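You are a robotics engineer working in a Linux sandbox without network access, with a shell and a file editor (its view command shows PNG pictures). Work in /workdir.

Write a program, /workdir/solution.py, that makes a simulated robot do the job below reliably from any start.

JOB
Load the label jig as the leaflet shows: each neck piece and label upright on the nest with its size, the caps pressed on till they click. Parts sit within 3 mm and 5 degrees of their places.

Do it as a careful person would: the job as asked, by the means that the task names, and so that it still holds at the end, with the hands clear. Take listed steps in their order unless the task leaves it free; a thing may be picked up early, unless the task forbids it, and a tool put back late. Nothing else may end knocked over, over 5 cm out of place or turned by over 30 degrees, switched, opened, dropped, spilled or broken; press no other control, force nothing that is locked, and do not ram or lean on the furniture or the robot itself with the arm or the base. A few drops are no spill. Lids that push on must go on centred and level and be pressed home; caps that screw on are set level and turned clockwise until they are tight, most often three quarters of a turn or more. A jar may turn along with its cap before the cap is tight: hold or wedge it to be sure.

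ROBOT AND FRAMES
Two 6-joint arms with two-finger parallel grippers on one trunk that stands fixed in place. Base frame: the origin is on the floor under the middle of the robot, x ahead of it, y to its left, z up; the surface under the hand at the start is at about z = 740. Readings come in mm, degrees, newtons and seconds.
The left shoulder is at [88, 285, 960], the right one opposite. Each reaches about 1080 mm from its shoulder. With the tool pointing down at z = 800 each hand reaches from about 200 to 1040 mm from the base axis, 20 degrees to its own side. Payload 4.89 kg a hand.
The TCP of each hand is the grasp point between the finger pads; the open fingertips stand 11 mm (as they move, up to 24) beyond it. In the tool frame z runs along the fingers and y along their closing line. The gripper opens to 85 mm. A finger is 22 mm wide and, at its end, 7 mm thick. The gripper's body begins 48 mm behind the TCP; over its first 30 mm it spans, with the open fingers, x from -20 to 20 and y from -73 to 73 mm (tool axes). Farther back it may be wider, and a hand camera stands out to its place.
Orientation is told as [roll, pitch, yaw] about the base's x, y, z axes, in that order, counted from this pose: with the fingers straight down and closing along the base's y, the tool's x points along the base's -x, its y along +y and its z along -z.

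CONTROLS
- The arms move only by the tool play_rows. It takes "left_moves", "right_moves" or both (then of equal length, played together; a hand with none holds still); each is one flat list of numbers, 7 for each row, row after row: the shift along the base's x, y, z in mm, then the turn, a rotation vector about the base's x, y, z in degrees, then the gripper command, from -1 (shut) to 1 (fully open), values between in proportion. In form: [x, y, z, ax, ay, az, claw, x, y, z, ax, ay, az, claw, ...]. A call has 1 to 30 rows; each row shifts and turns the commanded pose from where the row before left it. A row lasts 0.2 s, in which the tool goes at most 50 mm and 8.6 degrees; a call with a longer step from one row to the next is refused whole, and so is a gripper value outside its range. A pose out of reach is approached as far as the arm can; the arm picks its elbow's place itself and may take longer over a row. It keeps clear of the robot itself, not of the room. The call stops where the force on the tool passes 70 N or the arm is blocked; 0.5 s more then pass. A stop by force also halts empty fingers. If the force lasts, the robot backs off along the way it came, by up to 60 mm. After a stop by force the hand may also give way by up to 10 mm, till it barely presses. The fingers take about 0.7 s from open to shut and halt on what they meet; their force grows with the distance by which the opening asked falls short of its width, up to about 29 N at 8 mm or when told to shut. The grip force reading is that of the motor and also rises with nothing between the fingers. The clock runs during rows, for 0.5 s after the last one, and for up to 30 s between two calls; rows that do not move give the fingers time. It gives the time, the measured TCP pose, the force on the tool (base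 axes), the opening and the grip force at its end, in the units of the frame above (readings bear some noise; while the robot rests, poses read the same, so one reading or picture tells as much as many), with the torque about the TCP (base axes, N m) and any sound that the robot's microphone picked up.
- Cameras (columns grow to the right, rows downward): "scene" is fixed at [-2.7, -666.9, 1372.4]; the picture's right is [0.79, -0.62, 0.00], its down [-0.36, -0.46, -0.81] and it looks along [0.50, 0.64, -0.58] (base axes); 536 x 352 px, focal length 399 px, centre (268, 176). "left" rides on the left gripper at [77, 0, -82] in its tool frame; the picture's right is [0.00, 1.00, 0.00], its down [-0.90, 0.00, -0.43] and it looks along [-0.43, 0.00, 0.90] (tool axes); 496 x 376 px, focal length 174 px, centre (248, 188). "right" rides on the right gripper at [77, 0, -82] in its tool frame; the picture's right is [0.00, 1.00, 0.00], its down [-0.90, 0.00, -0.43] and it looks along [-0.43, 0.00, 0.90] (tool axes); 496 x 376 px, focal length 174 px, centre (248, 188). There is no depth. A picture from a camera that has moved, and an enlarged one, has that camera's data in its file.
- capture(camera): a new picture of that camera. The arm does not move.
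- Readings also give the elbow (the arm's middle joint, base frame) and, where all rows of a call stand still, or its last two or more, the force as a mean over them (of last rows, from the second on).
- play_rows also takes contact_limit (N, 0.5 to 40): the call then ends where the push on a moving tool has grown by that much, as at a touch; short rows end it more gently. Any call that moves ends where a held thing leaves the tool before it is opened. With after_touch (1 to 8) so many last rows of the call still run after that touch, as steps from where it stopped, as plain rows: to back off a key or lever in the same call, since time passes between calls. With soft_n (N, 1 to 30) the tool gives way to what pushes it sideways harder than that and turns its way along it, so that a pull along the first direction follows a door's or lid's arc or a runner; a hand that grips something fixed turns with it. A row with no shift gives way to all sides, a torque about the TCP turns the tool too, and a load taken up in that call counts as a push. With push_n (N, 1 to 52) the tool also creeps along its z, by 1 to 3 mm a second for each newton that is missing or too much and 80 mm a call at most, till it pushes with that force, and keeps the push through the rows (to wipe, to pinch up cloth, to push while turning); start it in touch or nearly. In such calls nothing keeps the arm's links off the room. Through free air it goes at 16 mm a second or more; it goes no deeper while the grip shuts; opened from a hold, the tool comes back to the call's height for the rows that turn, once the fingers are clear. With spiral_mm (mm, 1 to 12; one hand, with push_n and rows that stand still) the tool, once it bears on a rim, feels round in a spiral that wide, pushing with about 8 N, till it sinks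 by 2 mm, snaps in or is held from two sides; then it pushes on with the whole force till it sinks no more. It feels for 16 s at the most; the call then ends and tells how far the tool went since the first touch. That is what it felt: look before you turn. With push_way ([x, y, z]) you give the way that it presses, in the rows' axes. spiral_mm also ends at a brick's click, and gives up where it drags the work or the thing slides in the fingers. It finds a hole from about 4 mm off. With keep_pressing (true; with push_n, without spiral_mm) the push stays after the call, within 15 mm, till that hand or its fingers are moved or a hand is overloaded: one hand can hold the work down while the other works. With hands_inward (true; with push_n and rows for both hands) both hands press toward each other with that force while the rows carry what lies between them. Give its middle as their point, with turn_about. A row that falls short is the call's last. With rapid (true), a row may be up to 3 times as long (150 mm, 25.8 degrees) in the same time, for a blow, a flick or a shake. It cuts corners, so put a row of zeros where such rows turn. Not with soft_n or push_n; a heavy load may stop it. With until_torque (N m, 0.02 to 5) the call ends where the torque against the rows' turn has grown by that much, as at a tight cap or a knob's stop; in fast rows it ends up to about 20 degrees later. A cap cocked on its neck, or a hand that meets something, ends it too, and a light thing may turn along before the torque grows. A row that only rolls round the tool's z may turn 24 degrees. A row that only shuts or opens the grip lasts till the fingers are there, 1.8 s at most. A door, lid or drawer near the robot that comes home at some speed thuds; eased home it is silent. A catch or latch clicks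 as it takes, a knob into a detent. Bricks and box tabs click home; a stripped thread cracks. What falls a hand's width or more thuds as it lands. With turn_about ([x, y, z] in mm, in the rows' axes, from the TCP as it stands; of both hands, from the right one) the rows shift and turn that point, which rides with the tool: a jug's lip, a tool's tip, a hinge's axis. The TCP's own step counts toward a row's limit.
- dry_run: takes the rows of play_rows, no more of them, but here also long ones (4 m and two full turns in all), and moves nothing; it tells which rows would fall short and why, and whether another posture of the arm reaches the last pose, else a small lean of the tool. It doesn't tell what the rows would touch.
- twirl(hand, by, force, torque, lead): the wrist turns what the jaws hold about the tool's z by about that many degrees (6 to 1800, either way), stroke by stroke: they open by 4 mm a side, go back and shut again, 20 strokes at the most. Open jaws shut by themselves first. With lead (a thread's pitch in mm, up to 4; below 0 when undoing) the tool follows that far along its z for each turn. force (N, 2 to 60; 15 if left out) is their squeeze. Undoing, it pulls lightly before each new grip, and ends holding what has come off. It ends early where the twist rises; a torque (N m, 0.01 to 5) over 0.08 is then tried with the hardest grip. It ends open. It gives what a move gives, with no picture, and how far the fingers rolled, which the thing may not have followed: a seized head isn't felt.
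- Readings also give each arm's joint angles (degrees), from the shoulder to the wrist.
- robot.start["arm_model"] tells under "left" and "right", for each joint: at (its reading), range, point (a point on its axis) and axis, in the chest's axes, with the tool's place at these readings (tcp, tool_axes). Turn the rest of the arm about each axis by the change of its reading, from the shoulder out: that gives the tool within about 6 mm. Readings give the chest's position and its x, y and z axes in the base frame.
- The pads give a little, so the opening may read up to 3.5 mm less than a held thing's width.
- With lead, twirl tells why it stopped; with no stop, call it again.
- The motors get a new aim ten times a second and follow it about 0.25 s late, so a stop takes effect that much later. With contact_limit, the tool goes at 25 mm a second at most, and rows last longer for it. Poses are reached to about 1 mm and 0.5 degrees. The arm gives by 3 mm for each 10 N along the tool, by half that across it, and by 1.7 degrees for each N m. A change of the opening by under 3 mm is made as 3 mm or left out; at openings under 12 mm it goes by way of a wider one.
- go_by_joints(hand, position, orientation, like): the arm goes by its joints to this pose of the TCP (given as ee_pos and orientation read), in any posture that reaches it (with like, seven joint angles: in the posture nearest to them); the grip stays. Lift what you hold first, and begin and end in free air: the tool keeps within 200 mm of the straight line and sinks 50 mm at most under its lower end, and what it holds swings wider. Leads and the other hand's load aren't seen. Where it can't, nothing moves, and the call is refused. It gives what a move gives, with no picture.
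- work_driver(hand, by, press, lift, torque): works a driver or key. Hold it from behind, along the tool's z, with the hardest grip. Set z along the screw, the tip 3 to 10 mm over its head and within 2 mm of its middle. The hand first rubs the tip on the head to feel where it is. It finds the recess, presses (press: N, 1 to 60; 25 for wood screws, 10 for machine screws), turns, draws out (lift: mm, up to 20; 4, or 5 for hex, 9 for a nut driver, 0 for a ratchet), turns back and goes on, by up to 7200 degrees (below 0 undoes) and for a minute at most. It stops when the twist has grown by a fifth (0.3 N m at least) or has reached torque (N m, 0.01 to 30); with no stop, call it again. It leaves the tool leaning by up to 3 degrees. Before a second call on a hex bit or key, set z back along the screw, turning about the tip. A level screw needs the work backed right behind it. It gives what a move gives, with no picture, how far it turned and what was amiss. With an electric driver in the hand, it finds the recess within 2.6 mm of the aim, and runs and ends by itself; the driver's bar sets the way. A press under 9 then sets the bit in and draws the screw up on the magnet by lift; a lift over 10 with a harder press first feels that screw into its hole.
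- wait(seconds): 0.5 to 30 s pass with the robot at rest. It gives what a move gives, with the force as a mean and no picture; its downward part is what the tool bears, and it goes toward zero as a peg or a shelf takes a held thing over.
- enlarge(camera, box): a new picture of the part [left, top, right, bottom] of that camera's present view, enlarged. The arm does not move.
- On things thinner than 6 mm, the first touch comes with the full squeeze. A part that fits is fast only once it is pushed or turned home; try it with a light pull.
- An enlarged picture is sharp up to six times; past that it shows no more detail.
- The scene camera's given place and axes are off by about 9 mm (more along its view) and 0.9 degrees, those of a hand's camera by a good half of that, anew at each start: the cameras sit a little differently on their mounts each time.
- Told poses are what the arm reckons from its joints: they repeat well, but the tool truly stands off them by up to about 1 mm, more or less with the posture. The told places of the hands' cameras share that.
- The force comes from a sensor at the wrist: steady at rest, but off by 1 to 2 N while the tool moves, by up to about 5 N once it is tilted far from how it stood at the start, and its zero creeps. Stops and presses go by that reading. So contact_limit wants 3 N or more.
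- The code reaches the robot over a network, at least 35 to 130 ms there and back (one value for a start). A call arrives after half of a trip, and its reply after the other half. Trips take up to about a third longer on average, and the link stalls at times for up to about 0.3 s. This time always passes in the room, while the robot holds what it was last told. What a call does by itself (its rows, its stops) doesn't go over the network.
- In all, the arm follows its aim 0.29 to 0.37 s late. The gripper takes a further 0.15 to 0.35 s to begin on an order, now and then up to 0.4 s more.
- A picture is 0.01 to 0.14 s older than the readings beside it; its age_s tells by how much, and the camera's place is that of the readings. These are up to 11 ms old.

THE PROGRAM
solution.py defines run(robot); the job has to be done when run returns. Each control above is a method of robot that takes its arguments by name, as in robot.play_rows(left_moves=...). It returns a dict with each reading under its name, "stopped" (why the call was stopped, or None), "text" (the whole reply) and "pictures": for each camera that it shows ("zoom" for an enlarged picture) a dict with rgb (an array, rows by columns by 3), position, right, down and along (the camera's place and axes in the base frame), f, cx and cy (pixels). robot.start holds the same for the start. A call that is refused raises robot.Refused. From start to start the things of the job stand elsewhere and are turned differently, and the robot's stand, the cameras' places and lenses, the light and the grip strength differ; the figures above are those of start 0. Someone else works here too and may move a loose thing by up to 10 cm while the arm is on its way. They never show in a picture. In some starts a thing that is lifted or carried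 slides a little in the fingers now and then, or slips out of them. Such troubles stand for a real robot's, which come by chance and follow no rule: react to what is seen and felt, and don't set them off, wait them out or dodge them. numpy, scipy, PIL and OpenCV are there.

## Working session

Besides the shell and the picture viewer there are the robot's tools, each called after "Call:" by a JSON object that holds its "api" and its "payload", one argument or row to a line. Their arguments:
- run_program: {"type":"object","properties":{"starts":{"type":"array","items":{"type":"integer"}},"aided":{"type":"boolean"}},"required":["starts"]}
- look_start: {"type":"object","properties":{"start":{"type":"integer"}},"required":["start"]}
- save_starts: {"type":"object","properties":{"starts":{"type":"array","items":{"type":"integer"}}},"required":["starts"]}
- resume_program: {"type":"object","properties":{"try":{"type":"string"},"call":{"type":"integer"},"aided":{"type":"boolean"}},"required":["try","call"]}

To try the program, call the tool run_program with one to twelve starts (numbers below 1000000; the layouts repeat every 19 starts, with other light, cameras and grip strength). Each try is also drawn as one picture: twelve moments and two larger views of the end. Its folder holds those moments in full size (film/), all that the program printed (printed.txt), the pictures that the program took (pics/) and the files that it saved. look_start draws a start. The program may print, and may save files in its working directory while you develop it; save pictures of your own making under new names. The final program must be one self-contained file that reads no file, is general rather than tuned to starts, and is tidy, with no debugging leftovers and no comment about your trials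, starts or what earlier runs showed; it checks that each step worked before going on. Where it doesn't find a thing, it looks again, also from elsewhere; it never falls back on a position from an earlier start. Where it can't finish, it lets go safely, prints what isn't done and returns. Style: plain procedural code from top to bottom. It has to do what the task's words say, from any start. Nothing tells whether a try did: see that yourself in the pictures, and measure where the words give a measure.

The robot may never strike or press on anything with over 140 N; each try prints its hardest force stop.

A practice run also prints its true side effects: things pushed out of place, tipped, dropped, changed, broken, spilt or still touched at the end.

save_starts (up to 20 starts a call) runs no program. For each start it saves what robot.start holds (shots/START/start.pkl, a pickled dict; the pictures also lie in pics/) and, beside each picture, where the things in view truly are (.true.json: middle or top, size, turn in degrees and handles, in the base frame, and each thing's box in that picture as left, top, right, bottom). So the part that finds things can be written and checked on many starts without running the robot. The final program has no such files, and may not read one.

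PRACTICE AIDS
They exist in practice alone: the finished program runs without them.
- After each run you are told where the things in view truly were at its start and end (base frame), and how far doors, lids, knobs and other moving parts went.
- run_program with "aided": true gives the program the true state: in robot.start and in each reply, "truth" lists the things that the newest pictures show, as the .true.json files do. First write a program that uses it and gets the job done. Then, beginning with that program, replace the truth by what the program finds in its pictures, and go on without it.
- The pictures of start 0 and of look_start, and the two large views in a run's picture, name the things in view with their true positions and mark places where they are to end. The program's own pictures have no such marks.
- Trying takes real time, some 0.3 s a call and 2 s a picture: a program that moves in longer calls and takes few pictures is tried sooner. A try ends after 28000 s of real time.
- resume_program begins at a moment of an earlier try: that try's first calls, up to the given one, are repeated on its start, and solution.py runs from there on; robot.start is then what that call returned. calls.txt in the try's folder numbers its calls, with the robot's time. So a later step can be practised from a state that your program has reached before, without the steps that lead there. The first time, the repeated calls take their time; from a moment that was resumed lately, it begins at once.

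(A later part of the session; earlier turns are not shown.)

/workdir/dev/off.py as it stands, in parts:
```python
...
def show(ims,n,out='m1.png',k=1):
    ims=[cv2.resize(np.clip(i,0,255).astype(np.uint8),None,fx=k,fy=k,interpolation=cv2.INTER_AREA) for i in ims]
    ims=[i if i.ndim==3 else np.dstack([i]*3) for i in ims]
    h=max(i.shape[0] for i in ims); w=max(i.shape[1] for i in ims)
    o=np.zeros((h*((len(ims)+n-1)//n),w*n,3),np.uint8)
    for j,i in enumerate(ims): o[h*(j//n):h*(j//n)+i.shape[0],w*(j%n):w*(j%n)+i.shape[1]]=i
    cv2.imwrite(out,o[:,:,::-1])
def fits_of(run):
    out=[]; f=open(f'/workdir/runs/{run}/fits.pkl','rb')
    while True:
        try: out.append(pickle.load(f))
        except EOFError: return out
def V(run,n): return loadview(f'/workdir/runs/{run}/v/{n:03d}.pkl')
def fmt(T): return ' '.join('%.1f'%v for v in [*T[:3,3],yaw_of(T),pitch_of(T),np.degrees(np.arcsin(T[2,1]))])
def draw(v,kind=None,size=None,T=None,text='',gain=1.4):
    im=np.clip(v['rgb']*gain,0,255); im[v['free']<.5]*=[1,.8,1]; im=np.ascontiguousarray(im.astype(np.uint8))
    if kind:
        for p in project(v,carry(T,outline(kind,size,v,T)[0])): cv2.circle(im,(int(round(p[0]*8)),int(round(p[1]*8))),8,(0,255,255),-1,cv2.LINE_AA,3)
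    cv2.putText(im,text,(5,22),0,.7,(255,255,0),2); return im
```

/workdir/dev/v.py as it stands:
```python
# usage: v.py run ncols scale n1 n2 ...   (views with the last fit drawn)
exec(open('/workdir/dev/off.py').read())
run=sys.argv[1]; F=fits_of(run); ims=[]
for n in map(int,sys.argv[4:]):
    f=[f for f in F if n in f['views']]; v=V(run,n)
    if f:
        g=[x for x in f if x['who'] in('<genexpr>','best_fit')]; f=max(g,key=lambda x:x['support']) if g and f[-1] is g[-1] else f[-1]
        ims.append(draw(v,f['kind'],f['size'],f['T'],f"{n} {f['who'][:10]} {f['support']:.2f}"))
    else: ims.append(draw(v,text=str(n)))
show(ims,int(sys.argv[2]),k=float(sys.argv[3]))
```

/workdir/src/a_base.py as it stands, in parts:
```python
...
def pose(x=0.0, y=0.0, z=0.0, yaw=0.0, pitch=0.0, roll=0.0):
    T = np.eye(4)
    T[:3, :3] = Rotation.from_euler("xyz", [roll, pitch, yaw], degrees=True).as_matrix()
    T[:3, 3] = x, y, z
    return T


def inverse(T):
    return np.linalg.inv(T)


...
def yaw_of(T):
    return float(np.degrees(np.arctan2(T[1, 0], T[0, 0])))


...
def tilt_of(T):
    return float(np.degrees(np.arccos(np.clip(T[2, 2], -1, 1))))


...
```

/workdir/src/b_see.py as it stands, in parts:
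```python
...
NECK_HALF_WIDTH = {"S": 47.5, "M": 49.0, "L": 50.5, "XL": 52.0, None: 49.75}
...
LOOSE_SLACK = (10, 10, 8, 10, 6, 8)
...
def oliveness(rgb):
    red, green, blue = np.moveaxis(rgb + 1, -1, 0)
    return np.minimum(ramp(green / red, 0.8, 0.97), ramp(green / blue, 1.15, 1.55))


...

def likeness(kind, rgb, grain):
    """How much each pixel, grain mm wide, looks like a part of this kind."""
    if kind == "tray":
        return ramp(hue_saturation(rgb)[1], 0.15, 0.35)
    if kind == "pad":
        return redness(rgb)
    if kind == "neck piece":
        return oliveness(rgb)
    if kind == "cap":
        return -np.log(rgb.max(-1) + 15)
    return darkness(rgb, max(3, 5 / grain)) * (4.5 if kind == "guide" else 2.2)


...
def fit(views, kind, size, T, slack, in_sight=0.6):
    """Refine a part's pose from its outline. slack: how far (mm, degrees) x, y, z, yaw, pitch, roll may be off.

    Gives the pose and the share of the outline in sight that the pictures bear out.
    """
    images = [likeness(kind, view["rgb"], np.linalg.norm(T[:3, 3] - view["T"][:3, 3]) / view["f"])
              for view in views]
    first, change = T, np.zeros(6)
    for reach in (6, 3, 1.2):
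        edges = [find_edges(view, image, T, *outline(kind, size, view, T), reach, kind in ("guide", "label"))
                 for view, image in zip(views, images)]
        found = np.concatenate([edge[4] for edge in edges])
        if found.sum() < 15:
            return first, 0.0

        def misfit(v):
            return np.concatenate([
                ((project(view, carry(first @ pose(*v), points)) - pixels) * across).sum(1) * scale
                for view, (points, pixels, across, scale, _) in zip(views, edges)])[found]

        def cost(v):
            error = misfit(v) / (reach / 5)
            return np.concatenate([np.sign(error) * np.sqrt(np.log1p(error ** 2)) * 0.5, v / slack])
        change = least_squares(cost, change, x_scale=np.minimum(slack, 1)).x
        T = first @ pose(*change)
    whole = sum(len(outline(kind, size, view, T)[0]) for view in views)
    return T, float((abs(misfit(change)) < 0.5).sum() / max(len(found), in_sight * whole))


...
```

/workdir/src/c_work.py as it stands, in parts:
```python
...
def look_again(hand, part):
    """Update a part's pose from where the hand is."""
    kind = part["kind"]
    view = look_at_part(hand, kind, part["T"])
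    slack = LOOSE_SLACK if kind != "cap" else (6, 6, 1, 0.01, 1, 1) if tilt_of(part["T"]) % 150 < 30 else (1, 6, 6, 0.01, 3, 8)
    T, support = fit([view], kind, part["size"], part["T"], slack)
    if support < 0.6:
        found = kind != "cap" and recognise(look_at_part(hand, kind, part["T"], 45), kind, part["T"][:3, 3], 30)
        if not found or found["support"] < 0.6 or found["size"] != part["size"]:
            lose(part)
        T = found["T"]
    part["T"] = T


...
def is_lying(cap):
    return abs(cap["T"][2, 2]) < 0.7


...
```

View /workdir/m1.png

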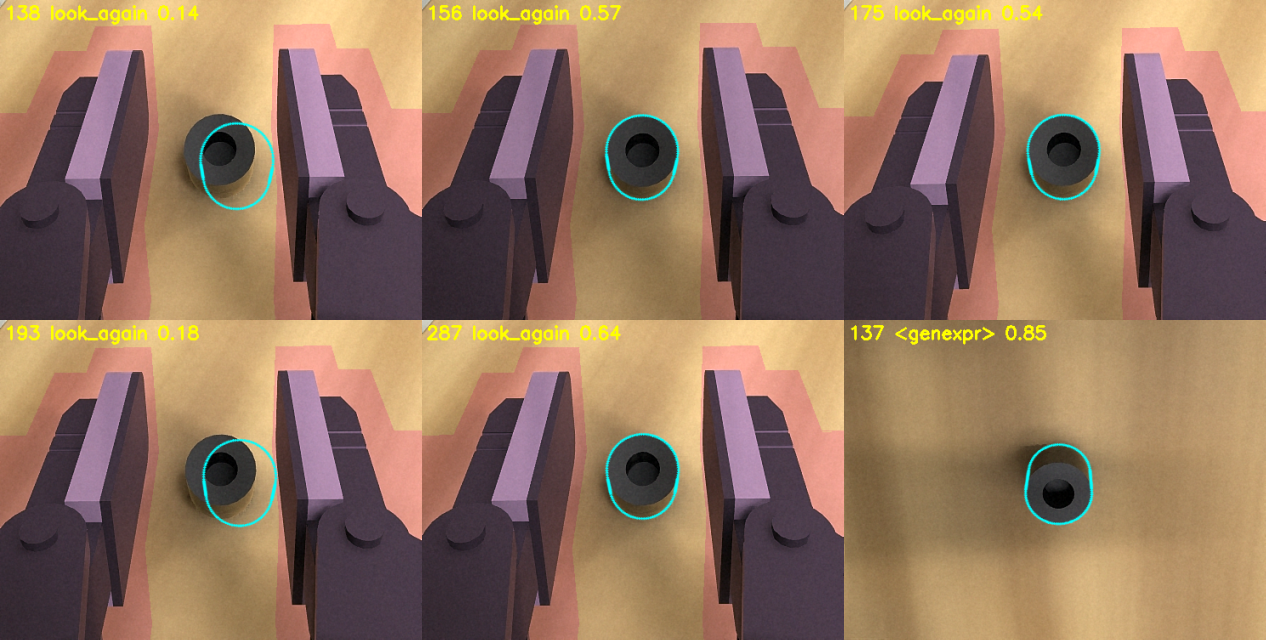

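```bash
cd /workdir && awk '$1>228 && $1<282' runs/029_start0/log.txt | cut -c1-190; python3 dev/v.py 029_start0 3 0.85 66 67 68 69 73 64
```

```text
 229.2    gap 56 56.8 0.1
 230.5 confirm ('neck piece', 'XL') 3 call 228
 230.5    fit confirm [65] neck piece XL | -37.6 -60.6 8.0 -89.8 0.3 0.3 | d 0.6 0.4 -0.0 0.2 0.3 0.3 | s 0.94
 230.5 == load_one neck piece call 229
 230.5 take ('neck piece', 'L') call 229
 234.1    fit look_again [66] neck piece L | 90.3 362.8 3.1 -90.0 0.5 -0.3 | d 0.3 -0.1 0.1 0.0 0.3 -0.2 | s 0.94
 237.3    lower 87.5 362.8 21.4 -90.0 -0.0 0.0 -> 0.1 err -0.3 0.9 0.1 -0.2 0.2 -0.3 [1.0, 0.1, 0.3] [-0.02, 0.14, 0.0] 
 239.5    gap 43.5 48.5 13.2
 240.9 put ('neck piece', 'L') 2 call 236
 243.9    fit measure_in_hand [68] neck piece L | -36.9 58.5 40.5 -86.0 -0.6 1.2 | d 1.8 1.0 -0.3 4.0 -0.4 1.0 | s 0.86
 247.6    lower -40.5 62.3 30.0 -94.2 0.0 -1.0 -> -0.2 err -0.1 -0.8 -0.3 0.2 0.2 0.0 [0.3, -0.3, 0.3] [-0.01, -0.02, -0.01] stopped in row 15 (left hand):
 249.2    gap 51.5 51.5 0.0
 250.5    gap 56 56.8 0.2
 251.9 confirm ('neck piece', 'L') 2 call 245
 251.9    fit confirm [69] neck piece L | -39.1 62.2 7.8 -93.9 0.4 0.1 | d -2.2 -1.1 -0.2 -3.9 0.4 0.1 | s 0.93
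 251.9 TROUBLE confirm the neck piece does not sit true
 251.9 let_go left call 246
 253.1 == load_one neck piece call 247
 253.1 examine ('neck piece', 'L') call 247
 260.4    best [70, 71, 72] neck piece L | -38.5 62.4 8.2 -93.9 0.3 -0.2 | d -0.3 0.6 0.4 0.0 -0.2 -0.3 | s 0.94
 260.4 drag ('neck piece', 'L') call 259
 264.6    lower -43.5 62.8 30.7 -3.9 -0.0 0.0 -> -0.4 err 0.3 -0.3 -0.4 0.2 0.3 0.0 [0.5, 0.6, 0.5] [-0.09, 0.07, 0.01] stopped in row 10 (left hand):
 268.4 confirm ('neck piece', 'L') 2 call 266
 268.4    fit confirm [73] neck piece L | -38.4 62.0 8.1 -93.4 0.1 -0.1 | d -2.0 -0.4 0.1 -3.4 0.1 -0.1 | s 0.98
 268.4 TROUBLE confirm the neck piece does not sit true
 268.4 let_go left call 267
 269.6 == load_one neck piece call 268
 269.6 examine ('neck piece', 'L') call 268
 275.1    best [74, 75, 76] neck piece L | -38.6 61.9 7.9 -93.5 -0.1 -0.3 | d 0.1 -0.2 -0.2 -0.1 -0.2 -0.2 | s 0.94
 275.1 drag ('neck piece', 'L') call 280
 279.2    lower -43.6 62.2 30.7 -3.5 -0.0 0.0 -> -0.3 err -0.1 -0.3 -0.3 -0.3 -0.1 0.1 [1.5, 0.0, 1.0] [-0.01, 0.17, 0.0] stopped in row 9 (left hand): 
```

View /workdir/m1.png

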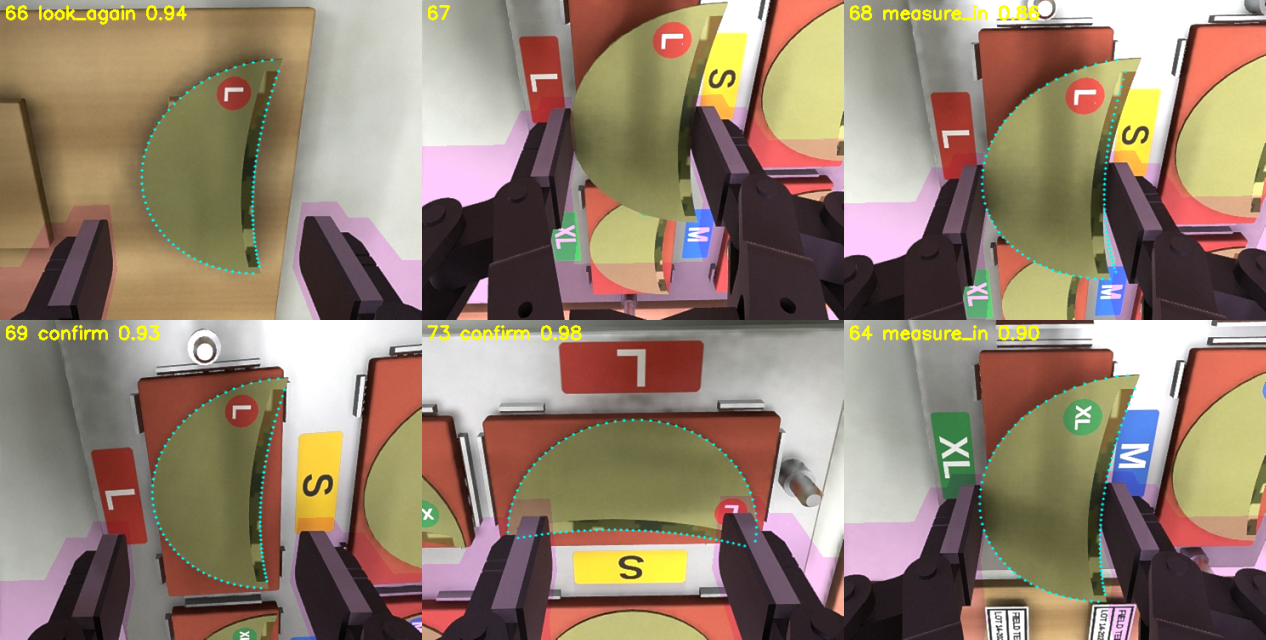

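```bash
cd /workdir && cat > dev/t12.py <<'E'
exec(open('/workdir/dev/off.py').read())
ims=[]
for run,n in (('029_start0',68),('029_start0',64),('029_start0',69)):
    v=V(run,n); ims+= [draw(v,gain=1.0), oliveness(v['rgb'])*255]
show(ims,2,k=1.2)
v=V('029_start0',68); print(v['rgb'][130,290:345].round().astype(int).tolist())
E
python3 dev/t12.py
```

```text
[[166, 65, 56], [167, 67, 58], [165, 67, 57], [159, 68, 55], [155, 75, 58], [151, 87, 64], [156, 113, 82], [148, 125, 88], [140, 128, 88], [137, 131, 90], [134, 131, 88], [135, 131, 88], [137, 133, 91], [137, 134, 92], [138, 134, 91], [138, 135, 92], [138, 136, 92], [139, 136, 92], [141, 137, 94], [135, 127, 85], [99, 84, 45], [100, 81, 44], [104, 83, 47], [105, 83, 48], [104, 83, 47], [106, 85, 48], [107, 86, 49], [104, 83, 47], [103, 81, 45], [103, 83, 46], [102, 84, 47], [101, 85, 48], [99, 88, 50], [98, 90, 53], [98, 93, 55], [97, 92, 49], [101, 90, 33], [149, 128, 45], [224, 194, 86], [225, 190, 68], [222, 186, 60], [221, 186, 59], [222, 187, 60], [222, 187, 60], [225, 189, 62], [225, 189, 62], [226, 189, 62], [227, 189, 62], [228, 190, 62], [228, 190, 61], [227, 189, 60], [229, 191, 60], [229, 192, 61], [229, 192, 61], [230, 193, 62]]
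```

View /workdir/m1.png

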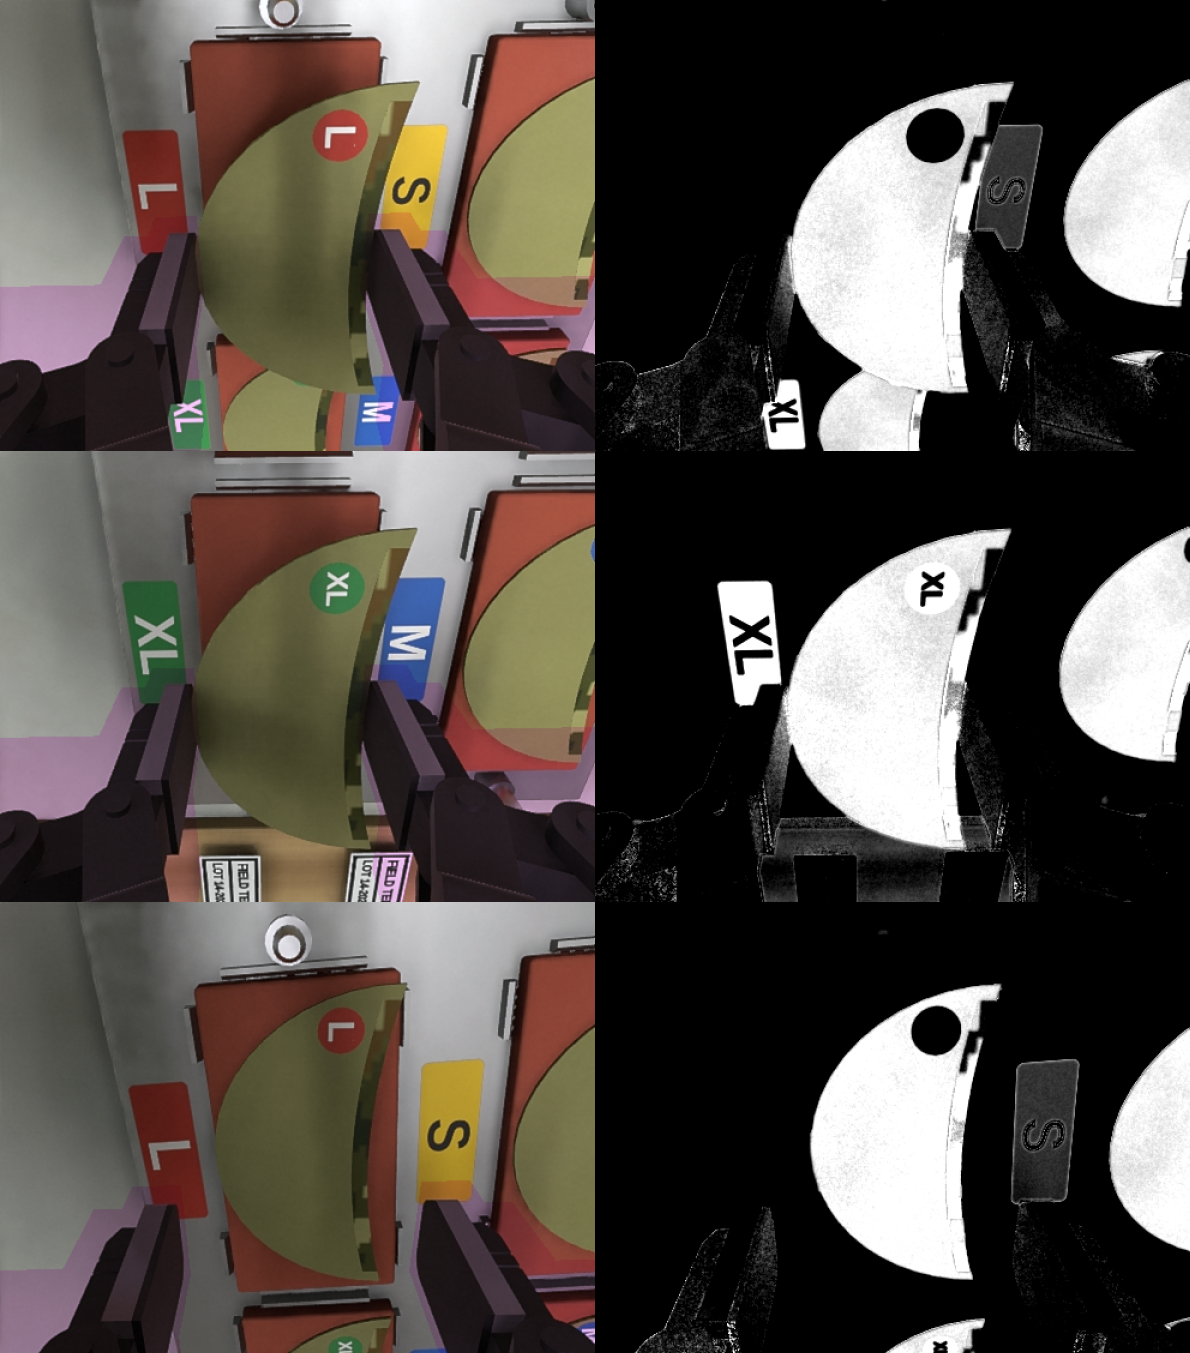

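```bash
cd /workdir && cat > dev/t13.py <<'E'
exec(open('/workdir/dev/off.py').read())
import time
def disc(w): return cv2.getStructuringElement(cv2.MORPH_ELLIPSE,(int(w)|1,)*2)
_lk=likeness; _ol=outline
mode={}
def likeness(kind,rgb,grain):
    r=_lk(kind,rgb,grain).astype(np.float32)
    if kind=='neck piece' and mode['close']: r=cv2.morphologyEx(r,cv2.MORPH_CLOSE,disc(mode['close']/grain))
    return r
def outline(kind,size,view,T):
    p,t=_ol(kind,size,view,T)
    if kind=='neck piece' and mode['drop']:
        k=~((t[:,0]<-0.8)&(p[:,1]>19)&(p[:,0]>-0.9*NECK_HALF_WIDTH[size])&(p[:,0]<mode['drop'])); p,t=p[k],t[k]
    return p,t
rows=[]
for d in sorted(glob.glob('/workdir/runs/02[29]_*')):
    run=d.split('/')[-1]
    for f in fits_of(run):
        if f['kind']=='neck piece' and f['who']=='measure_in_hand':
            v=V(run,f['views'][0]); out=[]
            for c,dr in ((0,0),(6,0),(6,-33),(0,-19)):
                mode.update(close=c,drop=dr)
                T,s=fit([v],f['kind'],f['size'],f['T0'],f['slack'],0.45)
                I=inverse(v['hand'])@T
                if abs(yaw_of(I))>90: I=pose(yaw=180)@I
                out+=[I[0,3],yaw_of(I)-np.degrees(0.0056*I[0,3]),s]
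            rows.append(out)
            if max(abs(np.array(out[1::3])))>1.3 or abs(out[0])>2: print(run,f['views'],f['size'],np.round(out,2))
R=np.array(rows); print(len(R),R.mean(0).round(2),R.std(0).round(2))
E
python3 dev/t13.py
```

```text
022_start10 [60] XL [-0.87  0.05  0.92 -0.88  0.24  0.98 -0.89  0.01  0.96  0.34  1.75  0.98]
029_start0 [68] L [ 2.15  3.47  0.86  0.2  -0.07  0.92  0.22 -0.08  0.98  0.24 -0.07  1.  ]
44 [ 0.    0.14  0.95 -0.05  0.08  0.95 -0.05  0.08  0.96 -0.01  0.13  0.97] [0.59 0.58 0.04 0.49 0.29 0.05 0.5  0.3  0.04 0.48 0.41 0.03]
```

```bash
cd /workdir && python3 - <<'E'
import re
s=open('src/b_see.py').read()
s=s.replace('''def likeness(kind, rgb, grain):''','''def smoothed(image, operation, width):
    """The image without its specks (MORPH_OPEN) or holes (MORPH_CLOSE) of under width pixels."""
    disc = cv2.getStructuringElement(cv2.MORPH_ELLIPSE, (int(width) | 1,) * 2)
    return cv2.morphologyEx(image.astype(np.float32), operation, disc)


def likeness(kind, rgb, grain):''')
s=s.replace('''        return oliveness(rgb)
    if kind == "cap":
        return -np.log(rgb.max(-1) + 15)''','''        return smoothed(oliveness(rgb), cv2.MORPH_CLOSE, 6 / grain)
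    if kind == "cap":
        return smoothed(-np.log(rgb.max(-1) + 15), cv2.MORPH_OPEN, 9 / grain)''')
open('src/b_see.py','w').write(s)
E
cat dev/t8.py; cat > dev/t14.py <<'E'
exec(open('/workdir/dev/off.py').read())
import time
for d in sorted(glob.glob('/workdir/runs/029_*')):
    run=d.split('/')[-1]
    for f in fits_of(run):
        if f['kind']=='cap' and f['who'] in('measure_in_hand','look_again','confirm'):
            v=V(run,f['views'][0]); t=time.time()
            T,s=fit([v],f['kind'],f['size'],f['T0'],f['slack'],0.2 if f['who'][0]=='m' else 0.6)
            print(run[4:],f['views'],f['who'][:7],'old %.2f'%f['support'],fmt(inverse(f['T0'])@f['T']),'| new %.2f'%s,fmt(inverse(f['T0'])@T),'%.2fs'%(time.time()-t))
E
python3 dev/t14.py
```

```text
# caps offline: all examine triples and single-view recognitions
exec(open('/workdir/dev/off.py').read())
np.set_printoptions(suppress=True)
from multiprocessing import Pool
def interior(v,T):
    hull=project(v,carry(T,outline('cap',None,v,T)[0])); c=hull.mean(0)
    px=np.concatenate([c+(hull-c)*k for k in (.3,.55,.8)])[None]
    rgb=sample(v['rgb'],px); return np.median(hue_saturation(rgb)[1]),np.median(rgb.max(-1)),np.median(np.ptp(rgb,axis=-1))
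def job(a):
    run,f=a; vs=[V(run,n) for n in f['views']]; mid=carry(f['T0'],[0,0,CAP_HEIGHT/2])
    T,s=fit_cap(vs,mid); P=vs[0]['plate']
    return f"{run[4:]} {f['views']} old {f['best']:.2f} new {s:.2f} mid {np.round(carry(inverse(P)@T,[0,0,8.5]),1)} tilt {tilt_of(T):.0f} int {np.round(interior(vs[-1],T),2)}"
jobs=[]
for run in sorted(glob.glob('/workdir/runs/022_*')):
    run=run.split('/')[-1]; seen={}; keys=[]
    for f in fits_of(run):
        if f['who']=='<genexpr>' and f['kind']=='cap':
            k=tuple(f['views'])
            if k not in seen: seen[k]=f; f['best']=0
            seen[k]['best']=max(seen[k]['best'],f['support'])
    for k,f in seen.items():
        key=(len(k),*np.round(f['T0'][:2,3]/12))
        if key not in keys: keys.append(key); jobs.append((run,f))
if __name__=='__main__':
    with Pool(8) as p:
        for r in p.map(job,[j for j in jobs if len(j[1]['views'])==int(sys.argv[1])]): print(r)
start0 [113] look_ag old 0.87 0.2 -0.0 0.3 0.0 1.4 -0.5 | new 0.88 0.4 0.0 0.5 0.0 2.0 -0.5 0.07s
start0 [117] look_ag old 0.95 0.2 -0.1 -0.0 0.0 1.1 -0.5 | new 0.95 0.2 -0.0 0.0 0.0 1.2 -0.2 0.07s
start0 [121] look_ag old 0.88 0.4 -0.1 -0.5 -0.0 0.3 -0.1 | new 0.90 0.3 -0.0 -0.5 -0.0 0.3 -0.1 0.05s
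start0 [123] measure old 1.00 -0.3 -0.4 -0.4 -0.0 -0.1 0.2 | new 1.00 -0.3 -0.4 -0.4 0.0 -0.1 0.2 0.05s
start0 [124] confirm old 1.00 0.6 0.1 -0.5 -0.0 0.1 0.0 | new 1.00 0.6 0.1 -0.4 -0.0 0.1 0.0 0.05s
start0 [128] look_ag old 0.94 0.1 0.0 -0.6 0.0 0.4 0.2 | new 0.85 -0.1 -0.0 -0.4 0.0 0.3 -0.1 0.05s
start0 [130] measure old 1.00 -0.1 -0.2 -0.3 0.0 -0.2 0.1 | new 1.00 -0.1 -0.2 -0.3 0.0 -0.2 0.1 0.05s
start0 [131] confirm old 1.00 0.3 0.1 -0.3 -0.0 0.0 -0.0 | new 1.00 0.3 0.1 -0.2 -0.0 0.0 -0.0 0.05s
start0 [135] look_ag old 0.86 -0.0 0.2 -0.4 -0.0 0.5 0.1 | new 0.71 -0.2 0.2 -0.2 -0.0 0.3 0.0 0.05s
start0 [137] measure old 1.00 0.1 -0.2 -0.5 -0.0 -0.3 0.2 | new 1.00 0.1 -0.2 -0.5 -0.0 -0.3 0.2 0.05s
start0 [138] confirm old 1.00 0.7 -0.0 -0.5 -0.0 0.1 0.1 | new 1.00 0.7 -0.0 -0.5 -0.0 0.1 0.0 0.05s
start0 [142] look_ag old 0.99 0.6 0.0 0.2 0.0 1.8 0.1 | new 0.98 0.9 0.1 0.4 0.0 2.4 0.0 0.07s
start0 [146] look_ag old 0.99 1.4 0.3 -0.9 -0.0 4.5 0.2 | new 0.54 0.6 0.1 -0.2 0.0 -0.1 0.1 0.07s
start0 [150] look_ag old 0.87 -0.0 0.0 -0.5 -0.0 0.4 -0.2 | new 0.85 -0.1 0.0 -0.4 -0.0 0.4 -0.2 0.05s
start0 [152] measure old 1.00 0.1 -0.5 -0.4 0.0 -0.3 0.4 | new 1.00 0.1 -0.5 -0.4 0.0 -0.3 0.4 0.05s
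start0 [153] confirm old 1.00 0.4 0.2 -0.4 -0.0 0.1 0.0 | new 1.00 0.4 0.2 -0.4 -0.0 0.1 -0.0 0.05s
start0 [155] confirm old 1.00 0.2 -0.4 -0.4 0.0 -0.1 0.2 | new 1.00 0.2 -0.4 -0.4 0.0 -0.1 0.2 0.04s
start0 [156] confirm old 1.00 0.3 0.6 -0.5 -0.0 -0.1 -0.1 | new 0.96 0.3 0.6 -0.4 -0.0 -0.1 -0.1 0.04s
start0 [157] confirm old 0.99 -0.1 0.5 -0.4 0.0 -0.1 -0.1 | new 0.92 -0.1 0.5 -0.3 0.0 -0.1 -0.1 0.03s
start0 [158] confirm old 1.00 -0.1 -0.2 -0.4 -0.0 -0.2 0.1 | new 1.00 -0.1 -0.2 -0.4 -0.0 -0.2 0.1 0.03s
start11 [113] look_ag old 0.93 0.0 0.1 -0.5 -0.0 0.4 0.1 | new 0.93 0.0 0.1 -0.4 -0.0 0.4 0.0 0.05s
start11 [115] measure old 1.00 -0.0 -0.0 -0.4 0.0 -0.1 -0.0 | new 1.00 -0.0 -0.0 -0.4 0.0 -0.1 -0.0 0.05s
start11 [116] confirm old 1.00 0.4 -0.1 -0.3 0.0 0.1 -0.1 | new 1.00 0.4 -0.1 -0.3 0.0 0.1 -0.1 0.05s
start11 [120] look_ag old 0.93 0.3 -0.1 -0.4 0.0 0.4 -0.0 | new 0.97 0.3 -0.1 -0.4 0.0 0.4 -0.0 0.05s
start11 [122] measure old 1.00 -0.2 -0.3 0.1 -0.0 -0.0 0.1 | new 1.00 -0.2 -0.3 0.1 -0.0 -0.0 0.1 0.05s
start11 [123] confirm old 1.00 0.3 -0.0 -0.3 0.0 0.1 -0.1 | new 1.00 0.3 -0.0 -0.3 0.0 0.1 -0.1 0.05s
start11 [127] look_ag old 0.82 0.3 -0.1 -0.6 0.0 0.4 -0.2 | new 0.67 0.2 -0.1 -0.4 -0.0 0.2 -0.1 0.05s
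start11 [129] measure old 1.00 -0.4 0.0 -0.3 -0.0 -0.2 0.0 | new 1.00 -0.4 0.0 -0.3 -0.0 -0.2 0.0 0.05s
start11 [130] confirm old 1.00 0.7 -0.2 -0.5 0.0 0.1 0.1 | new 1.00 0.7 -0.2 -0.5 0.0 0.1 0.1 0.05s
start11 [134] look_ag old 0.83 -0.2 -0.0 1.1 -0.0 -0.0 0.3 | new 0.87 -0.1 -0.0 1.0 -0.0 -0.1 0.4 0.06s
start11 [138] look_ag old 0.14 -0.5 5.5 0.1 0.0 -0.0 0.0 | new 0.51 -0.4 0.4 0.6 -0.0 -0.4 1.1 0.05s
start11 [152] look_ag old 0.82 0.5 -0.0 1.0 0.0 0.0 0.8 | new 0.80 0.6 -0.0 0.8 0.0 0.0 1.0 0.06s
start11 [156] look_ag old 0.57 -0.6 0.4 1.0 0.0 -0.1 1.0 | new 0.49 -0.6 0.4 0.8 0.0 -0.3 0.9 0.05s
start11 [171] look_ag old 0.79 0.3 -0.2 1.1 -0.0 -0.0 0.2 | new 0.79 0.4 -0.2 1.0 -0.0 0.0 0.5 0.06s
start11 [175] look_ag old 0.54 -0.8 0.2 0.9 0.0 -0.1 0.7 | new 0.60 -0.6 0.2 1.3 -0.0 0.3 0.4 0.05s
start11 [189] look_ag old 0.86 0.1 0.2 1.4 0.0 -0.2 0.5 | new 0.78 0.3 0.2 1.1 -0.0 -0.0 0.9 0.06s
start11 [193] look_ag old 0.18 0.4 5.5 0.1 0.0 -0.0 0.0 | new 0.65 -0.3 0.4 1.3 -0.0 0.1 0.5 0.05s
start11 [208] look_ag old 0.82 0.3 0.2 1.0 -0.0 0.1 0.6 | new 0.80 0.3 0.2 0.9 -0.0 0.1 0.8 0.06s
start11 [212] look_ag old 0.55 -0.4 0.5 0.9 -0.0 -0.1 1.2 | new 0.52 -0.5 0.6 0.7 -0.0 -0.4 1.1 0.05s
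start11 [227] look_ag old 0.82 0.5 -0.1 1.0 -0.0 0.0 0.4 | new 0.80 0.6 -0.1 0.9 -0.0 0.1 0.7 0.06s
start11 [231] look_ag old 0.15 -0.0 5.4 0.1 0.0 -0.0 0.0 | new 0.49 -0.3 0.3 0.7 0.0 -0.3 0.8 0.04s
start11 [246] look_ag old 0.83 0.2 0.0 1.6 -0.0 -0.2 0.1 | new 0.81 0.3 -0.0 1.4 -0.0 -0.1 0.4 0.06s
start11 [250] look_ag old 0.59 -0.6 0.3 0.6 -0.0 -0.6 1.3 | new 0.50 -0.6 0.3 0.6 -0.0 -0.4 1.0 0.05s
start11 [265] look_ag old 0.84 0.4 -0.1 1.4 0.0 -0.2 0.6 | new 0.80 0.5 -0.1 1.2 -0.0 -0.1 0.9 0.06s
start11 [269] look_ag old 0.14 0.0 5.3 0.1 -0.0 -0.0 -0.0 | new 0.48 -0.7 0.2 0.7 0.0 -0.3 0.9 0.04s
start11 [283] look_ag old 0.78 0.4 0.2 1.3 -0.0 -0.1 0.5 | new 0.78 0.5 0.2 1.1 -0.0 -0.1 0.6 0.06s
start11 [287] look_ag old 0.64 -0.2 0.2 0.9 -0.0 -0.3 0.7 | new 0.66 -0.2 0.1 1.2 -0.0 0.0 0.7 0.04s
start11 [291] look_ag old 0.94 1.3 0.1 -0.6 -0.0 4.4 0.1 | new 0.69 1.5 0.1 -0.8 -0.0 5.3 0.1 0.07s
start11 [295] look_ag old 0.85 0.3 -0.2 -0.6 0.0 0.3 -0.3 | new 0.86 0.2 -0.2 -0.5 0.0 0.3 -0.5 0.05s
start11 [297] measure old 1.00 0.1 -0.1 -0.3 -0.0 -0.2 0.1 | new 1.00 0.1 -0.1 -0.2 -0.0 -0.2 0.1 0.05s
start11 [298] confirm old 1.00 0.5 0.2 -0.3 0.0 0.1 0.1 | new 1.00 0.5 0.2 -0.3 0.0 0.1 0.1 0.05s
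start11 [300] confirm old 1.00 0.4 0.3 -0.2 -0.0 -0.0 -0.3 | new 1.00 0.4 0.3 -0.2 -0.0 -0.0 -0.2 0.04s
start11 [301] confirm old 1.00 0.2 0.2 -0.2 0.0 -0.2 -0.2 | new 1.00 0.2 0.2 -0.2 0.0 -0.2 -0.2 0.03s
start11 [302] confirm old 1.00 0.1 -0.2 -0.1 -0.0 -0.1 0.3 | new 1.00 0.1 -0.1 -0.1 -0.0 -0.1 0.2 0.03s
start11 [303] confirm old 1.00 0.3 -0.3 -0.3 0.0 0.0 0.2 | new 1.00 0.3 -0.3 -0.3 0.0 -0.0 0.2 0.04s
```

```bash
cd /workdir && python3 - <<'E'
s=open('src/b_see.py').read()
s=s.replace('''def smoothed(image, operation, width):
    """The image without its specks (MORPH_OPEN) or holes (MORPH_CLOSE) of under width pixels."""
    disc = cv2.getStructuringElement(cv2.MORPH_ELLIPSE, (int(width) | 1,) * 2)
    return cv2.morphologyEx(image.astype(np.float32), operation, disc)
''','''def without_holes(image, width):
    disc = cv2.getStructuringElement(cv2.MORPH_ELLIPSE, (int(width) | 1,) * 2)
    return cv2.morphologyEx(image.astype(np.float32), cv2.MORPH_CLOSE, disc)
''')
s=s.replace("smoothed(oliveness(rgb), cv2.MORPH_CLOSE, 6 / grain)","without_holes(oliveness(rgb), 6 / grain)")
s=s.replace("smoothed(-np.log(rgb.max(-1) + 15), cv2.MORPH_OPEN, 9 / grain)","-np.log(rgb.max(-1) + 15)")
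open('src/b_see.py','w').write(s)
E
sed -i 's/Pool(8)/Pool(2)/' dev/t8.py; python3 dev/t8.py 3 > /tmp/a3.txt;  python3 dev/t8.py 1 > /tmp/a1.txt
sed -i 's/    for reach in (6, 3, 1.2):/    for reach in (3.5, 2.5, 1.2) if kind == "cap" else (6, 3, 1.2):/' src/b_see.py
python3 dev/t8.py 3 > /tmp/b3.txt;  python3 dev/t8.py 1 > /tmp/b1.txt
paste <(sed 's/old [0-9.]* //; s/int.*//' /tmp/a3.txt) <(sed 's/.*new/new/; s/int.*//' /tmp/b3.txt) | cut -c1-170
python3 dev/t14.py | awk '{print $1,$2,$3,$5,$14,$15,$16,$17}' | grep look_
```

```text
start0 [108, 109, 110] new 0.92 mid [ -24.9 -264.3    3.9] tilt 0 	new 0.92 mid [ -24.9 -264.3    3.9] tilt 0 
start0 [115, 116, 117] new 0.92 mid [-125.7 -261.2    3.7] tilt 0 	new 0.91 mid [-125.7 -261.2    3.7] tilt 0 
start0 [122, 123, 124] new 0.86 mid [-198.7 -247.3    4.2] tilt 0 	new 0.85 mid [-198.7 -247.3    4.2] tilt 0 
start0 [175, 176, 177] new 0.37 mid [ 138.6 -219.3   18.4] tilt 89 	new 0.37 mid [ 138.7 -218.9   18.7] tilt 90 
start0 [204, 205, 206] new 0.29 mid [-16.9 104.4   2.7] tilt 90 	new 0.29 mid [-16.7 104.6   2.6] tilt 90 
start10 [94, 95, 96] new 0.92 mid [ -24.8 -263.8    4.3] tilt 0 	new 0.92 mid [ -24.8 -263.8    4.3] tilt 0 
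start10 [111, 112, 113] new 0.95 mid [  45.3 -263.7    3.9] tilt 0 	new 0.95 mid [  45.3 -263.7    3.9] tilt 0 
start10 [118, 119, 120] new 0.93 mid [-133.7 -269.7    4.4] tilt 0 	new 0.93 mid [-133.7 -269.7    4.4] tilt 0 
start10 [125, 126, 127] new 0.91 mid [ -97.  -306.5    4.3] tilt 0 	new 0.91 mid [ -97.  -306.5    4.3] tilt 0 
start10 [132, 133, 134] new 0.76 mid [-219.7 -239.    -3.3] tilt 101 	new 0.86 mid [-220.7 -238.9   -3.4] tilt 96 
start10 [136, 137, 138] new 0.97 mid [ -36.2 -350.4    4.2] tilt 95 	new 0.96 mid [ -36.2 -350.4    4.2] tilt 96 
start10 [140, 141, 142] new 0.89 mid [ -32.9 -347.3    4.2] tilt 0 	new 0.89 mid [ -32.9 -347.3    4.2] tilt 0 
start13 [101, 102, 103] new 0.90 mid [-179.9 -220.     4.1] tilt 0 	new 0.90 mid [-179.8 -220.     4.1] tilt 0 
start13 [108, 109, 110] new 0.92 mid [-164.8 -264.1    4.2] tilt 0 	new 0.92 mid [-164.8 -264.1    4.2] tilt 0 
start13 [115, 116, 117] new 0.81 mid [-217.3 -271.9   -3.4] tilt 94 	new 0.81 mid [-217.3 -271.9   -3.5] tilt 94 
start13 [119, 120, 121] new 0.93 mid [ -36.8 -337.9    4.6] tilt 95 	new 0.91 mid [ -36.8 -337.9    4.6] tilt 95 
start13 [123, 124, 125] new 0.91 mid [ -36.  -336.     4.4] tilt 0 	new 0.91 mid [ -36.  -336.     4.4] tilt 0 
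start13 [143, 144, 145] new 0.90 mid [ 126.3 -329.     3.9] tilt 0 	new 0.90 mid [ 126.3 -329.     3.9] tilt 0 
start13 [150, 151, 152] new 0.84 mid [  59.9 -352.     4. ] tilt 0 	new 0.42 mid [  60.4 -351.8    2.6] tilt 0 
start14 [115, 116, 117] new 0.88 mid [-190.1 -164.9    4. ] tilt 0 	new 0.88 mid [-190.1 -164.9    4. ] tilt 0 
start14 [122, 123, 124] new 0.91 mid [ -33. -268.    4.] tilt 0 	new 0.91 mid [ -33. -268.    4.] tilt 0 
start14 [129, 130, 131] new 0.92 mid [ 121.  -279.2    4.1] tilt 0 	new 0.92 mid [ 121.  -279.2    4.1] tilt 0 
start14 [152, 153, 154] new 0.92 mid [  61.6 -266.8    4.1] tilt 0 	new 0.92 mid [  61.6 -266.8    4.1] tilt 0 
start15 [100, 101, 102] new 0.91 mid [-177.2 -231.     3.7] tilt 1 	new 0.92 mid [-177.2 -231.     3.7] tilt 1 
start15 [107, 108, 109] new 0.90 mid [-231.6 -178.7   -2.5] tilt 180 	new 0.91 mid [-231.6 -178.7   -2.5] tilt 180 
start15 [126, 127, 128] new 0.92 mid [ 151.2 -268.7   -3.4] tilt 95 	new 0.91 mid [ 151.2 -268.7   -3.4] tilt 95 
start15 [130, 131, 132] new 0.83 mid [ -51.1 -353.8    4.1] tilt 97 	new 0.83 mid [ -51.1 -353.8    4.1] tilt 97 
start15 [134, 135, 136] new 0.81 mid [  -7.8 -348.4    4. ] tilt 1 	new 0.81 mid [  -7.8 -348.4    4. ] tilt 1 
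start15 [141, 142, 143] new 0.90 mid [-165.  -264.2    3.9] tilt 0 	new 0.90 mid [-165.  -264.2    3.9] tilt 0 
start15 [148, 149, 150] new 0.85 mid [-229.2 -259.4   -2.8] tilt 180 	new 0.87 mid [-229.2 -259.4   -2.8] tilt 180 
start15 [156, 157, 158] new 0.91 mid [ -47.5 -378.1    4.2] tilt 96 	new 0.92 mid [ -47.5 -378.1    4.2] tilt 96 
start2 [99, 100, 101] new 0.87 mid [ -26.9 -247.6    4. ] tilt 0 	new 0.87 mid [ -26.9 -247.6    4. ] tilt 0 
start2 [106, 107, 108] new 0.93 mid [ 125.  -221.9    4.2] tilt 0 	new 0.94 mid [ 125.  -221.9    4.2] tilt 0 
start2 [113, 114, 115] new 0.89 mid [ -95.  -263.6    4.3] tilt 0 	new 0.89 mid [ -95.  -263.6    4.3] tilt 0 
start2 [120, 121, 122] new 0.91 mid [-131.  -264.6    4.1] tilt 0 	new 0.91 mid [-131.  -264.6    4.1] tilt 0 
start6 [107, 108, 109] new 0.94 mid [ -75.9 -271.9    4. ] tilt 0 	new 0.94 mid [ -75.9 -271.9    4. ] tilt 0 
start6 [114, 115, 116] new 0.91 mid [ 107.  -272.9    4.2] tilt 0 	new 0.91 mid [ 107.  -272.9    4.2] tilt 0 
start6 [121, 122, 123] new 0.46 mid [-214.8 -255.8    2. ] tilt 92 	new 0.41 mid [-215.  -256.1    3.5] tilt 179 
start6 [134, 135, 136] new 0.88 mid [-125.1 -265.9    4.3] tilt 0 	new 0.88 mid [-125.1 -265.9    4.3] tilt 0 
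start8 [135, 136, 137] new 0.91 mid [ 128.8 -188.     4. ] tilt 0 	new 0.91 mid [ 128.8 -188.     4. ] tilt 0 
start8 [142, 143, 144] new 0.86 mid [ -25.3 -263.8    4.3] tilt 0 	new 0.86 mid [ -25.3 -263.8    4.3] tilt 0 
start8 [149, 150, 151] new 0.88 mid [-218.2 -257.4   -3. ] tilt 95 	new 0.86 mid [-218.2 -257.4   -2.9] tilt 95 
start8 [153, 154, 155] new 0.84 mid [ -50.9 -347.7    4.7] tilt 95 	new 0.84 mid [ -50.9 -347.7    4.7] tilt 95 
start8 [164, 165, 166] new 0.32 mid [ -17.8 -102.7    3.5] tilt 79 	new 0.31 mid [ -17.7 -102.7    3.5] tilt 79 
start0 [113] look_ag 0.87 0.87 0.2 -0.0 0.3
start0 [117] look_ag 0.95 0.95 0.2 -0.1 0.0
start0 [121] look_ag 0.88 0.88 0.4 -0.0 -0.5
start0 [128] look_ag 0.94 0.94 0.1 0.0 -0.6
start0 [135] look_ag 0.86 0.86 -0.0 0.2 -0.4
start0 [142] look_ag 0.99 0.99 0.5 0.0 0.2
start0 [146] look_ag 0.99 0.99 1.4 0.3 -0.9
start0 [150] look_ag 0.87 0.87 -0.0 0.0 -0.5
start11 [113] look_ag 0.93 0.93 0.0 0.1 -0.5
start11 [120] look_ag 0.93 0.93 0.3 -0.1 -0.4
start11 [127] look_ag 0.82 0.85 0.3 -0.2 -0.6
start11 [134] look_ag 0.83 0.84 -0.2 -0.0 1.1
start11 [138] look_ag 0.14 0.55 -0.4 0.3 0.8
start11 [152] look_ag 0.82 0.83 0.5 -0.0 1.0
start11 [156] look_ag 0.57 0.58 -0.5 0.4 1.0
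start11 [171] look_ag 0.79 0.79 0.3 -0.2 1.1
start11 [175] look_ag 0.54 0.54 -0.8 0.2 0.9
start11 [189] look_ag 0.86 0.86 0.1 0.2 1.4
start11 [193] look_ag 0.18 0.57 -0.4 0.4 1.0
start11 [208] look_ag 0.82 0.82 0.3 0.2 1.0
start11 [212] look_ag 0.55 0.51 -0.4 0.5 0.9
start11 [227] look_ag 0.82 0.82 0.5 -0.1 1.0
start11 [231] look_ag 0.15 0.54 -0.2 0.3 0.9
start11 [246] look_ag 0.83 0.83 0.2 0.0 1.6
start11 [250] look_ag 0.59 0.58 -0.6 0.3 0.6
start11 [265] look_ag 0.84 0.86 0.4 -0.1 1.4
start11 [269] look_ag 0.14 0.56 -0.6 0.2 0.9
start11 [283] look_ag 0.78 0.78 0.4 0.2 1.3
start11 [287] look_ag 0.64 0.62 -0.2 0.1 1.0
start11 [291] look_ag 0.94 0.93 1.3 0.1 -0.6
start11 [295] look_ag 0.85 0.85 0.3 -0.2 -0.6
```

```bash
cd /workdir && python3 - <<'E'
s=open('src/b_see.py').read()
s=s.replace('for reach in (3.5, 2.5, 1.2) if kind == "cap" else (6, 3, 1.2):','for reach in (min(6, max(slack[:3])), 3, 1.2):')
open('src/b_see.py','w').write(s)
s=open('src/c_work.py').read()
s=s.replace('''    slack = LOOSE_SLACK if kind != "cap" else (6, 6, 1, 0.01, 1, 1) if tilt_of(part["T"]) % 150 < 30 else (1, 6, 6, 0.01, 3, 8)
    T, support = fit([view], kind, part["size"], part["T"], slack)
    if support < 0.6:
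''','''    slack = LOOSE_SLACK
    if kind == "cap":
        slack = (1, 3.5, 3.5, 0.01, 3, 8) if is_lying(part) else (3.5, 3.5, 1, 0.01, 1, 1)
    T, support = fit([view], kind, part["size"], part["T"], slack)
    if support < (0.38 if kind == "cap" else 0.6):
''')
open('src/c_work.py','w').write(s)
E
sed -n 258,272p runs/029_start0/calls.txt | cut -c1-400; awk '$1>278 && $1<300' runs/029_start0/log.txt | cut -c1-190; ls runs/029_start0; cat dev/x1.py; grep -E "PEEK|DRAG|drag" runs/023_start7/log.txt | cut -c1-200 | head -30
```

```text
258 260.4 s play_rows
259 260.5 s enlarge
260 260.6 s dry_run
261 260.6 s dry_run
262 262.0 s play_rows
263 264.6 s play_rows
264 265.7 s play_rows
265 267.1 s play_rows
266 268.4 s play_rows
267 268.4 s enlarge
268 269.6 s play_rows
269 269.7 s dry_run
270 269.7 s dry_run
271 271.3 s play_rows
272 271.3 s enlarge
 279.2    lower -43.6 62.2 30.7 -3.5 -0.0 0.0 -> -0.3 err -0.1 -0.3 -0.3 -0.3 -0.1 0.1 [1.5, 0.0, 1.0] [-0.01, 0.17, 0.0] stopped in row 9 (left hand): 
 283.0 confirm ('neck piece', 'L') 2 call 287
 283.0    fit confirm [77] neck piece L | -38.3 61.3 8.0 -91.9 0.1 -0.2 | d -1.3 -0.3 0.0 -1.9 0.1 -0.2 | s 1.00
 285.2 confirm ('neck piece', 'M') 1 call 292
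 285.2    fit confirm [79] neck piece M | 52.1 -59.6 8.1 -89.8 0.1 -0.1 | d -0.4 0.1 0.1 0.2 0.1 -0.1 | s 0.95
 285.2 confirm ('neck piece', 'XL') 3 call 293
 285.2    fit confirm [80] neck piece XL | -37.3 -60.1 8.4 -89.7 0.1 -0.3 | d 0.1 0.7 0.4 0.3 0.1 -0.3 | s 0.93
 285.2 confirm ('neck piece', 'S') 0 call 294
 285.2    fit confirm [81] neck piece S | 52.7 60.3 8.0 -90.0 -0.1 -0.1 | d -0.3 0.7 0.0 -0.0 -0.1 -0.1 | s 0.97
 285.2 confirm ('neck piece', 'L') 2 call 295
 285.2    fit confirm [82] neck piece L | -38.2 61.3 8.4 -92.1 -0.0 -0.3 | d -1.3 -0.2 0.4 -2.1 -0.0 -0.3 | s 0.93
 288.6 == load_one guide call 298
 288.6 survey guide call 298
 290.3    best [84] guide None | -34.4 -400.1 3.9 179.9 -0.1 -0.9 | d -0.2 0.4 0.9 3.9 -0.1 -0.9 | s 0.92
 290.3    best [85] guide None | -37.3 -339.2 3.7 1.8 0.2 1.4 | d 0.1 0.5 0.7 1.9 0.2 1.4 | s 0.96
 290.3 take ('guide', None) call 304
 293.2    fit look_again [86] guide None | -37.9 -339.2 3.0 1.9 -0.3 1.4 | d -0.5 0.1 0.0 0.1 -0.5 -0.0 | s 0.99
 296.4    lower -37.9 -339.2 34.4 1.9 -0.0 0.0 -> 0.2 err 0.5 -0.4 0.2 0.2 0.1 0.1 [0.1, 0.1, 0.4] [-0.01, 0.01, 0.01] 
 298.2    gap 0 13.9 28.7
 299.5 put ('guide', None) 0 call 311
calls.txt
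film
film.png
fits.pkl
log.txt
pics
printed.txt
solution.py
v
w
def see(kind,T,half=40):
    stand_over('right',T[:3,3],190)
    p=recognise(look_at_part('right',kind,T,half),kind,T[:3,3],half)
    LOG('SEE',_rel(p['T'],'right') if p else None); return p
def run(robot):
    begin(_Spy(robot)); learn_room(); h='right'; P=world['plate'][h]
    # push on the jig
    G=P@pose(-120,0,-8+24.2); travel(h,raised(G,40),gap=0); set_gap(h,0); lower(h,G)
    r=move(h,P@pose(-90,0,16.2),step=2,contact_limit=30); LOG('push',r,_rel(hand_pose(h),h),reading(h,'wrist_force'))
    move(h,G); rise(h,60)
    # drop a label on the bare tray
    p=see('label',P@pose(-60,-197,3,-90)); world['parts'].append(p)
    take(p,grips_for(p)); 
    travel(h,P@pose(-60,-300,50,-90)); set_gap(h,45); world['held']=None
    p=see('label',P@pose(-60,-300,-4,-90))
    # pinch it
    G=levelled(p['T'])@pose(z=finger_reach(34))
    travel(h,raised(G,30),gap=34); lower(h,G,beyond=3); 
    set_gap(h,25); look_at_part(h,'label',p['T']); rise(h,20); LOG('gap',reading(h,'finger_gap')); look_at_part(h,'label',p['T']); set_gap(h,40)
    p=see('label',P@pose(-60,-300,-4,-90))
    # drag it
    G=levelled(p['T'])@pose(yaw=90)@pose(z=finger_reach(26))
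    travel(h,raised(G,30),gap=26); lower(h,G,beyond=3)
    here=hand_pose(h); play(h,rows_between(here,pose(30,-20)@here@pose(yaw=20),5),push_n=3); LOG('dragged',_rel(here,h),'->',_rel(hand_pose(h),h))
    rise(h,30)
    p=see('label',P@pose(-30,-320,-4,-70))
    p=see('label',P@pose(10,-197,3,-90))
 227.0 PEEK down 52.1 60.3 11.7 -90.3 -0.2 0.1 1.00 hand 49.7 59.9 29.5 89.7 0.0 0.5 48.4 [0.3, -0.9, 0.6]
 228.5 PEEK 51.5 50.4 60.1 8.8 -90.6 -1.0 0.3 0.92 hand 49.7 60.0 29.5 89.7 -0.0 0.6 51.6 [0.2, -0.4, -0.1]
 230.2 PEEK 56 50.5 60.3 8.2 -90.3 -0.5 0.1 0.94 hand 49.7 60.0 29.5 89.7 0.0 0.5 56.4 [0.1, -0.6, -0.1]
 231.7 PEEK up 50.0 60.3 8.3 -90.3 -0.5 -0.1 0.94 hand 49.5 60.2 69.5 89.7 0.0 0.5 56.4 [-0.1, -0.8, -0.8]
 242.6 dragged 45.5 59.5 30.3 -0.3 -0.2 0.1 -> 41.6 62.5 30.5 -0.2 -0.3 0.1 [1.1, -2.3, 2.7]
 243.9 PEEK dragged 47.2 63.0 8.0 -90.3 -0.2 0.1 1.00 hand 41.4 62.9 68.9 -0.3 -0.2 0.2 50.4 [0.0, -1.2, -0.9]
```

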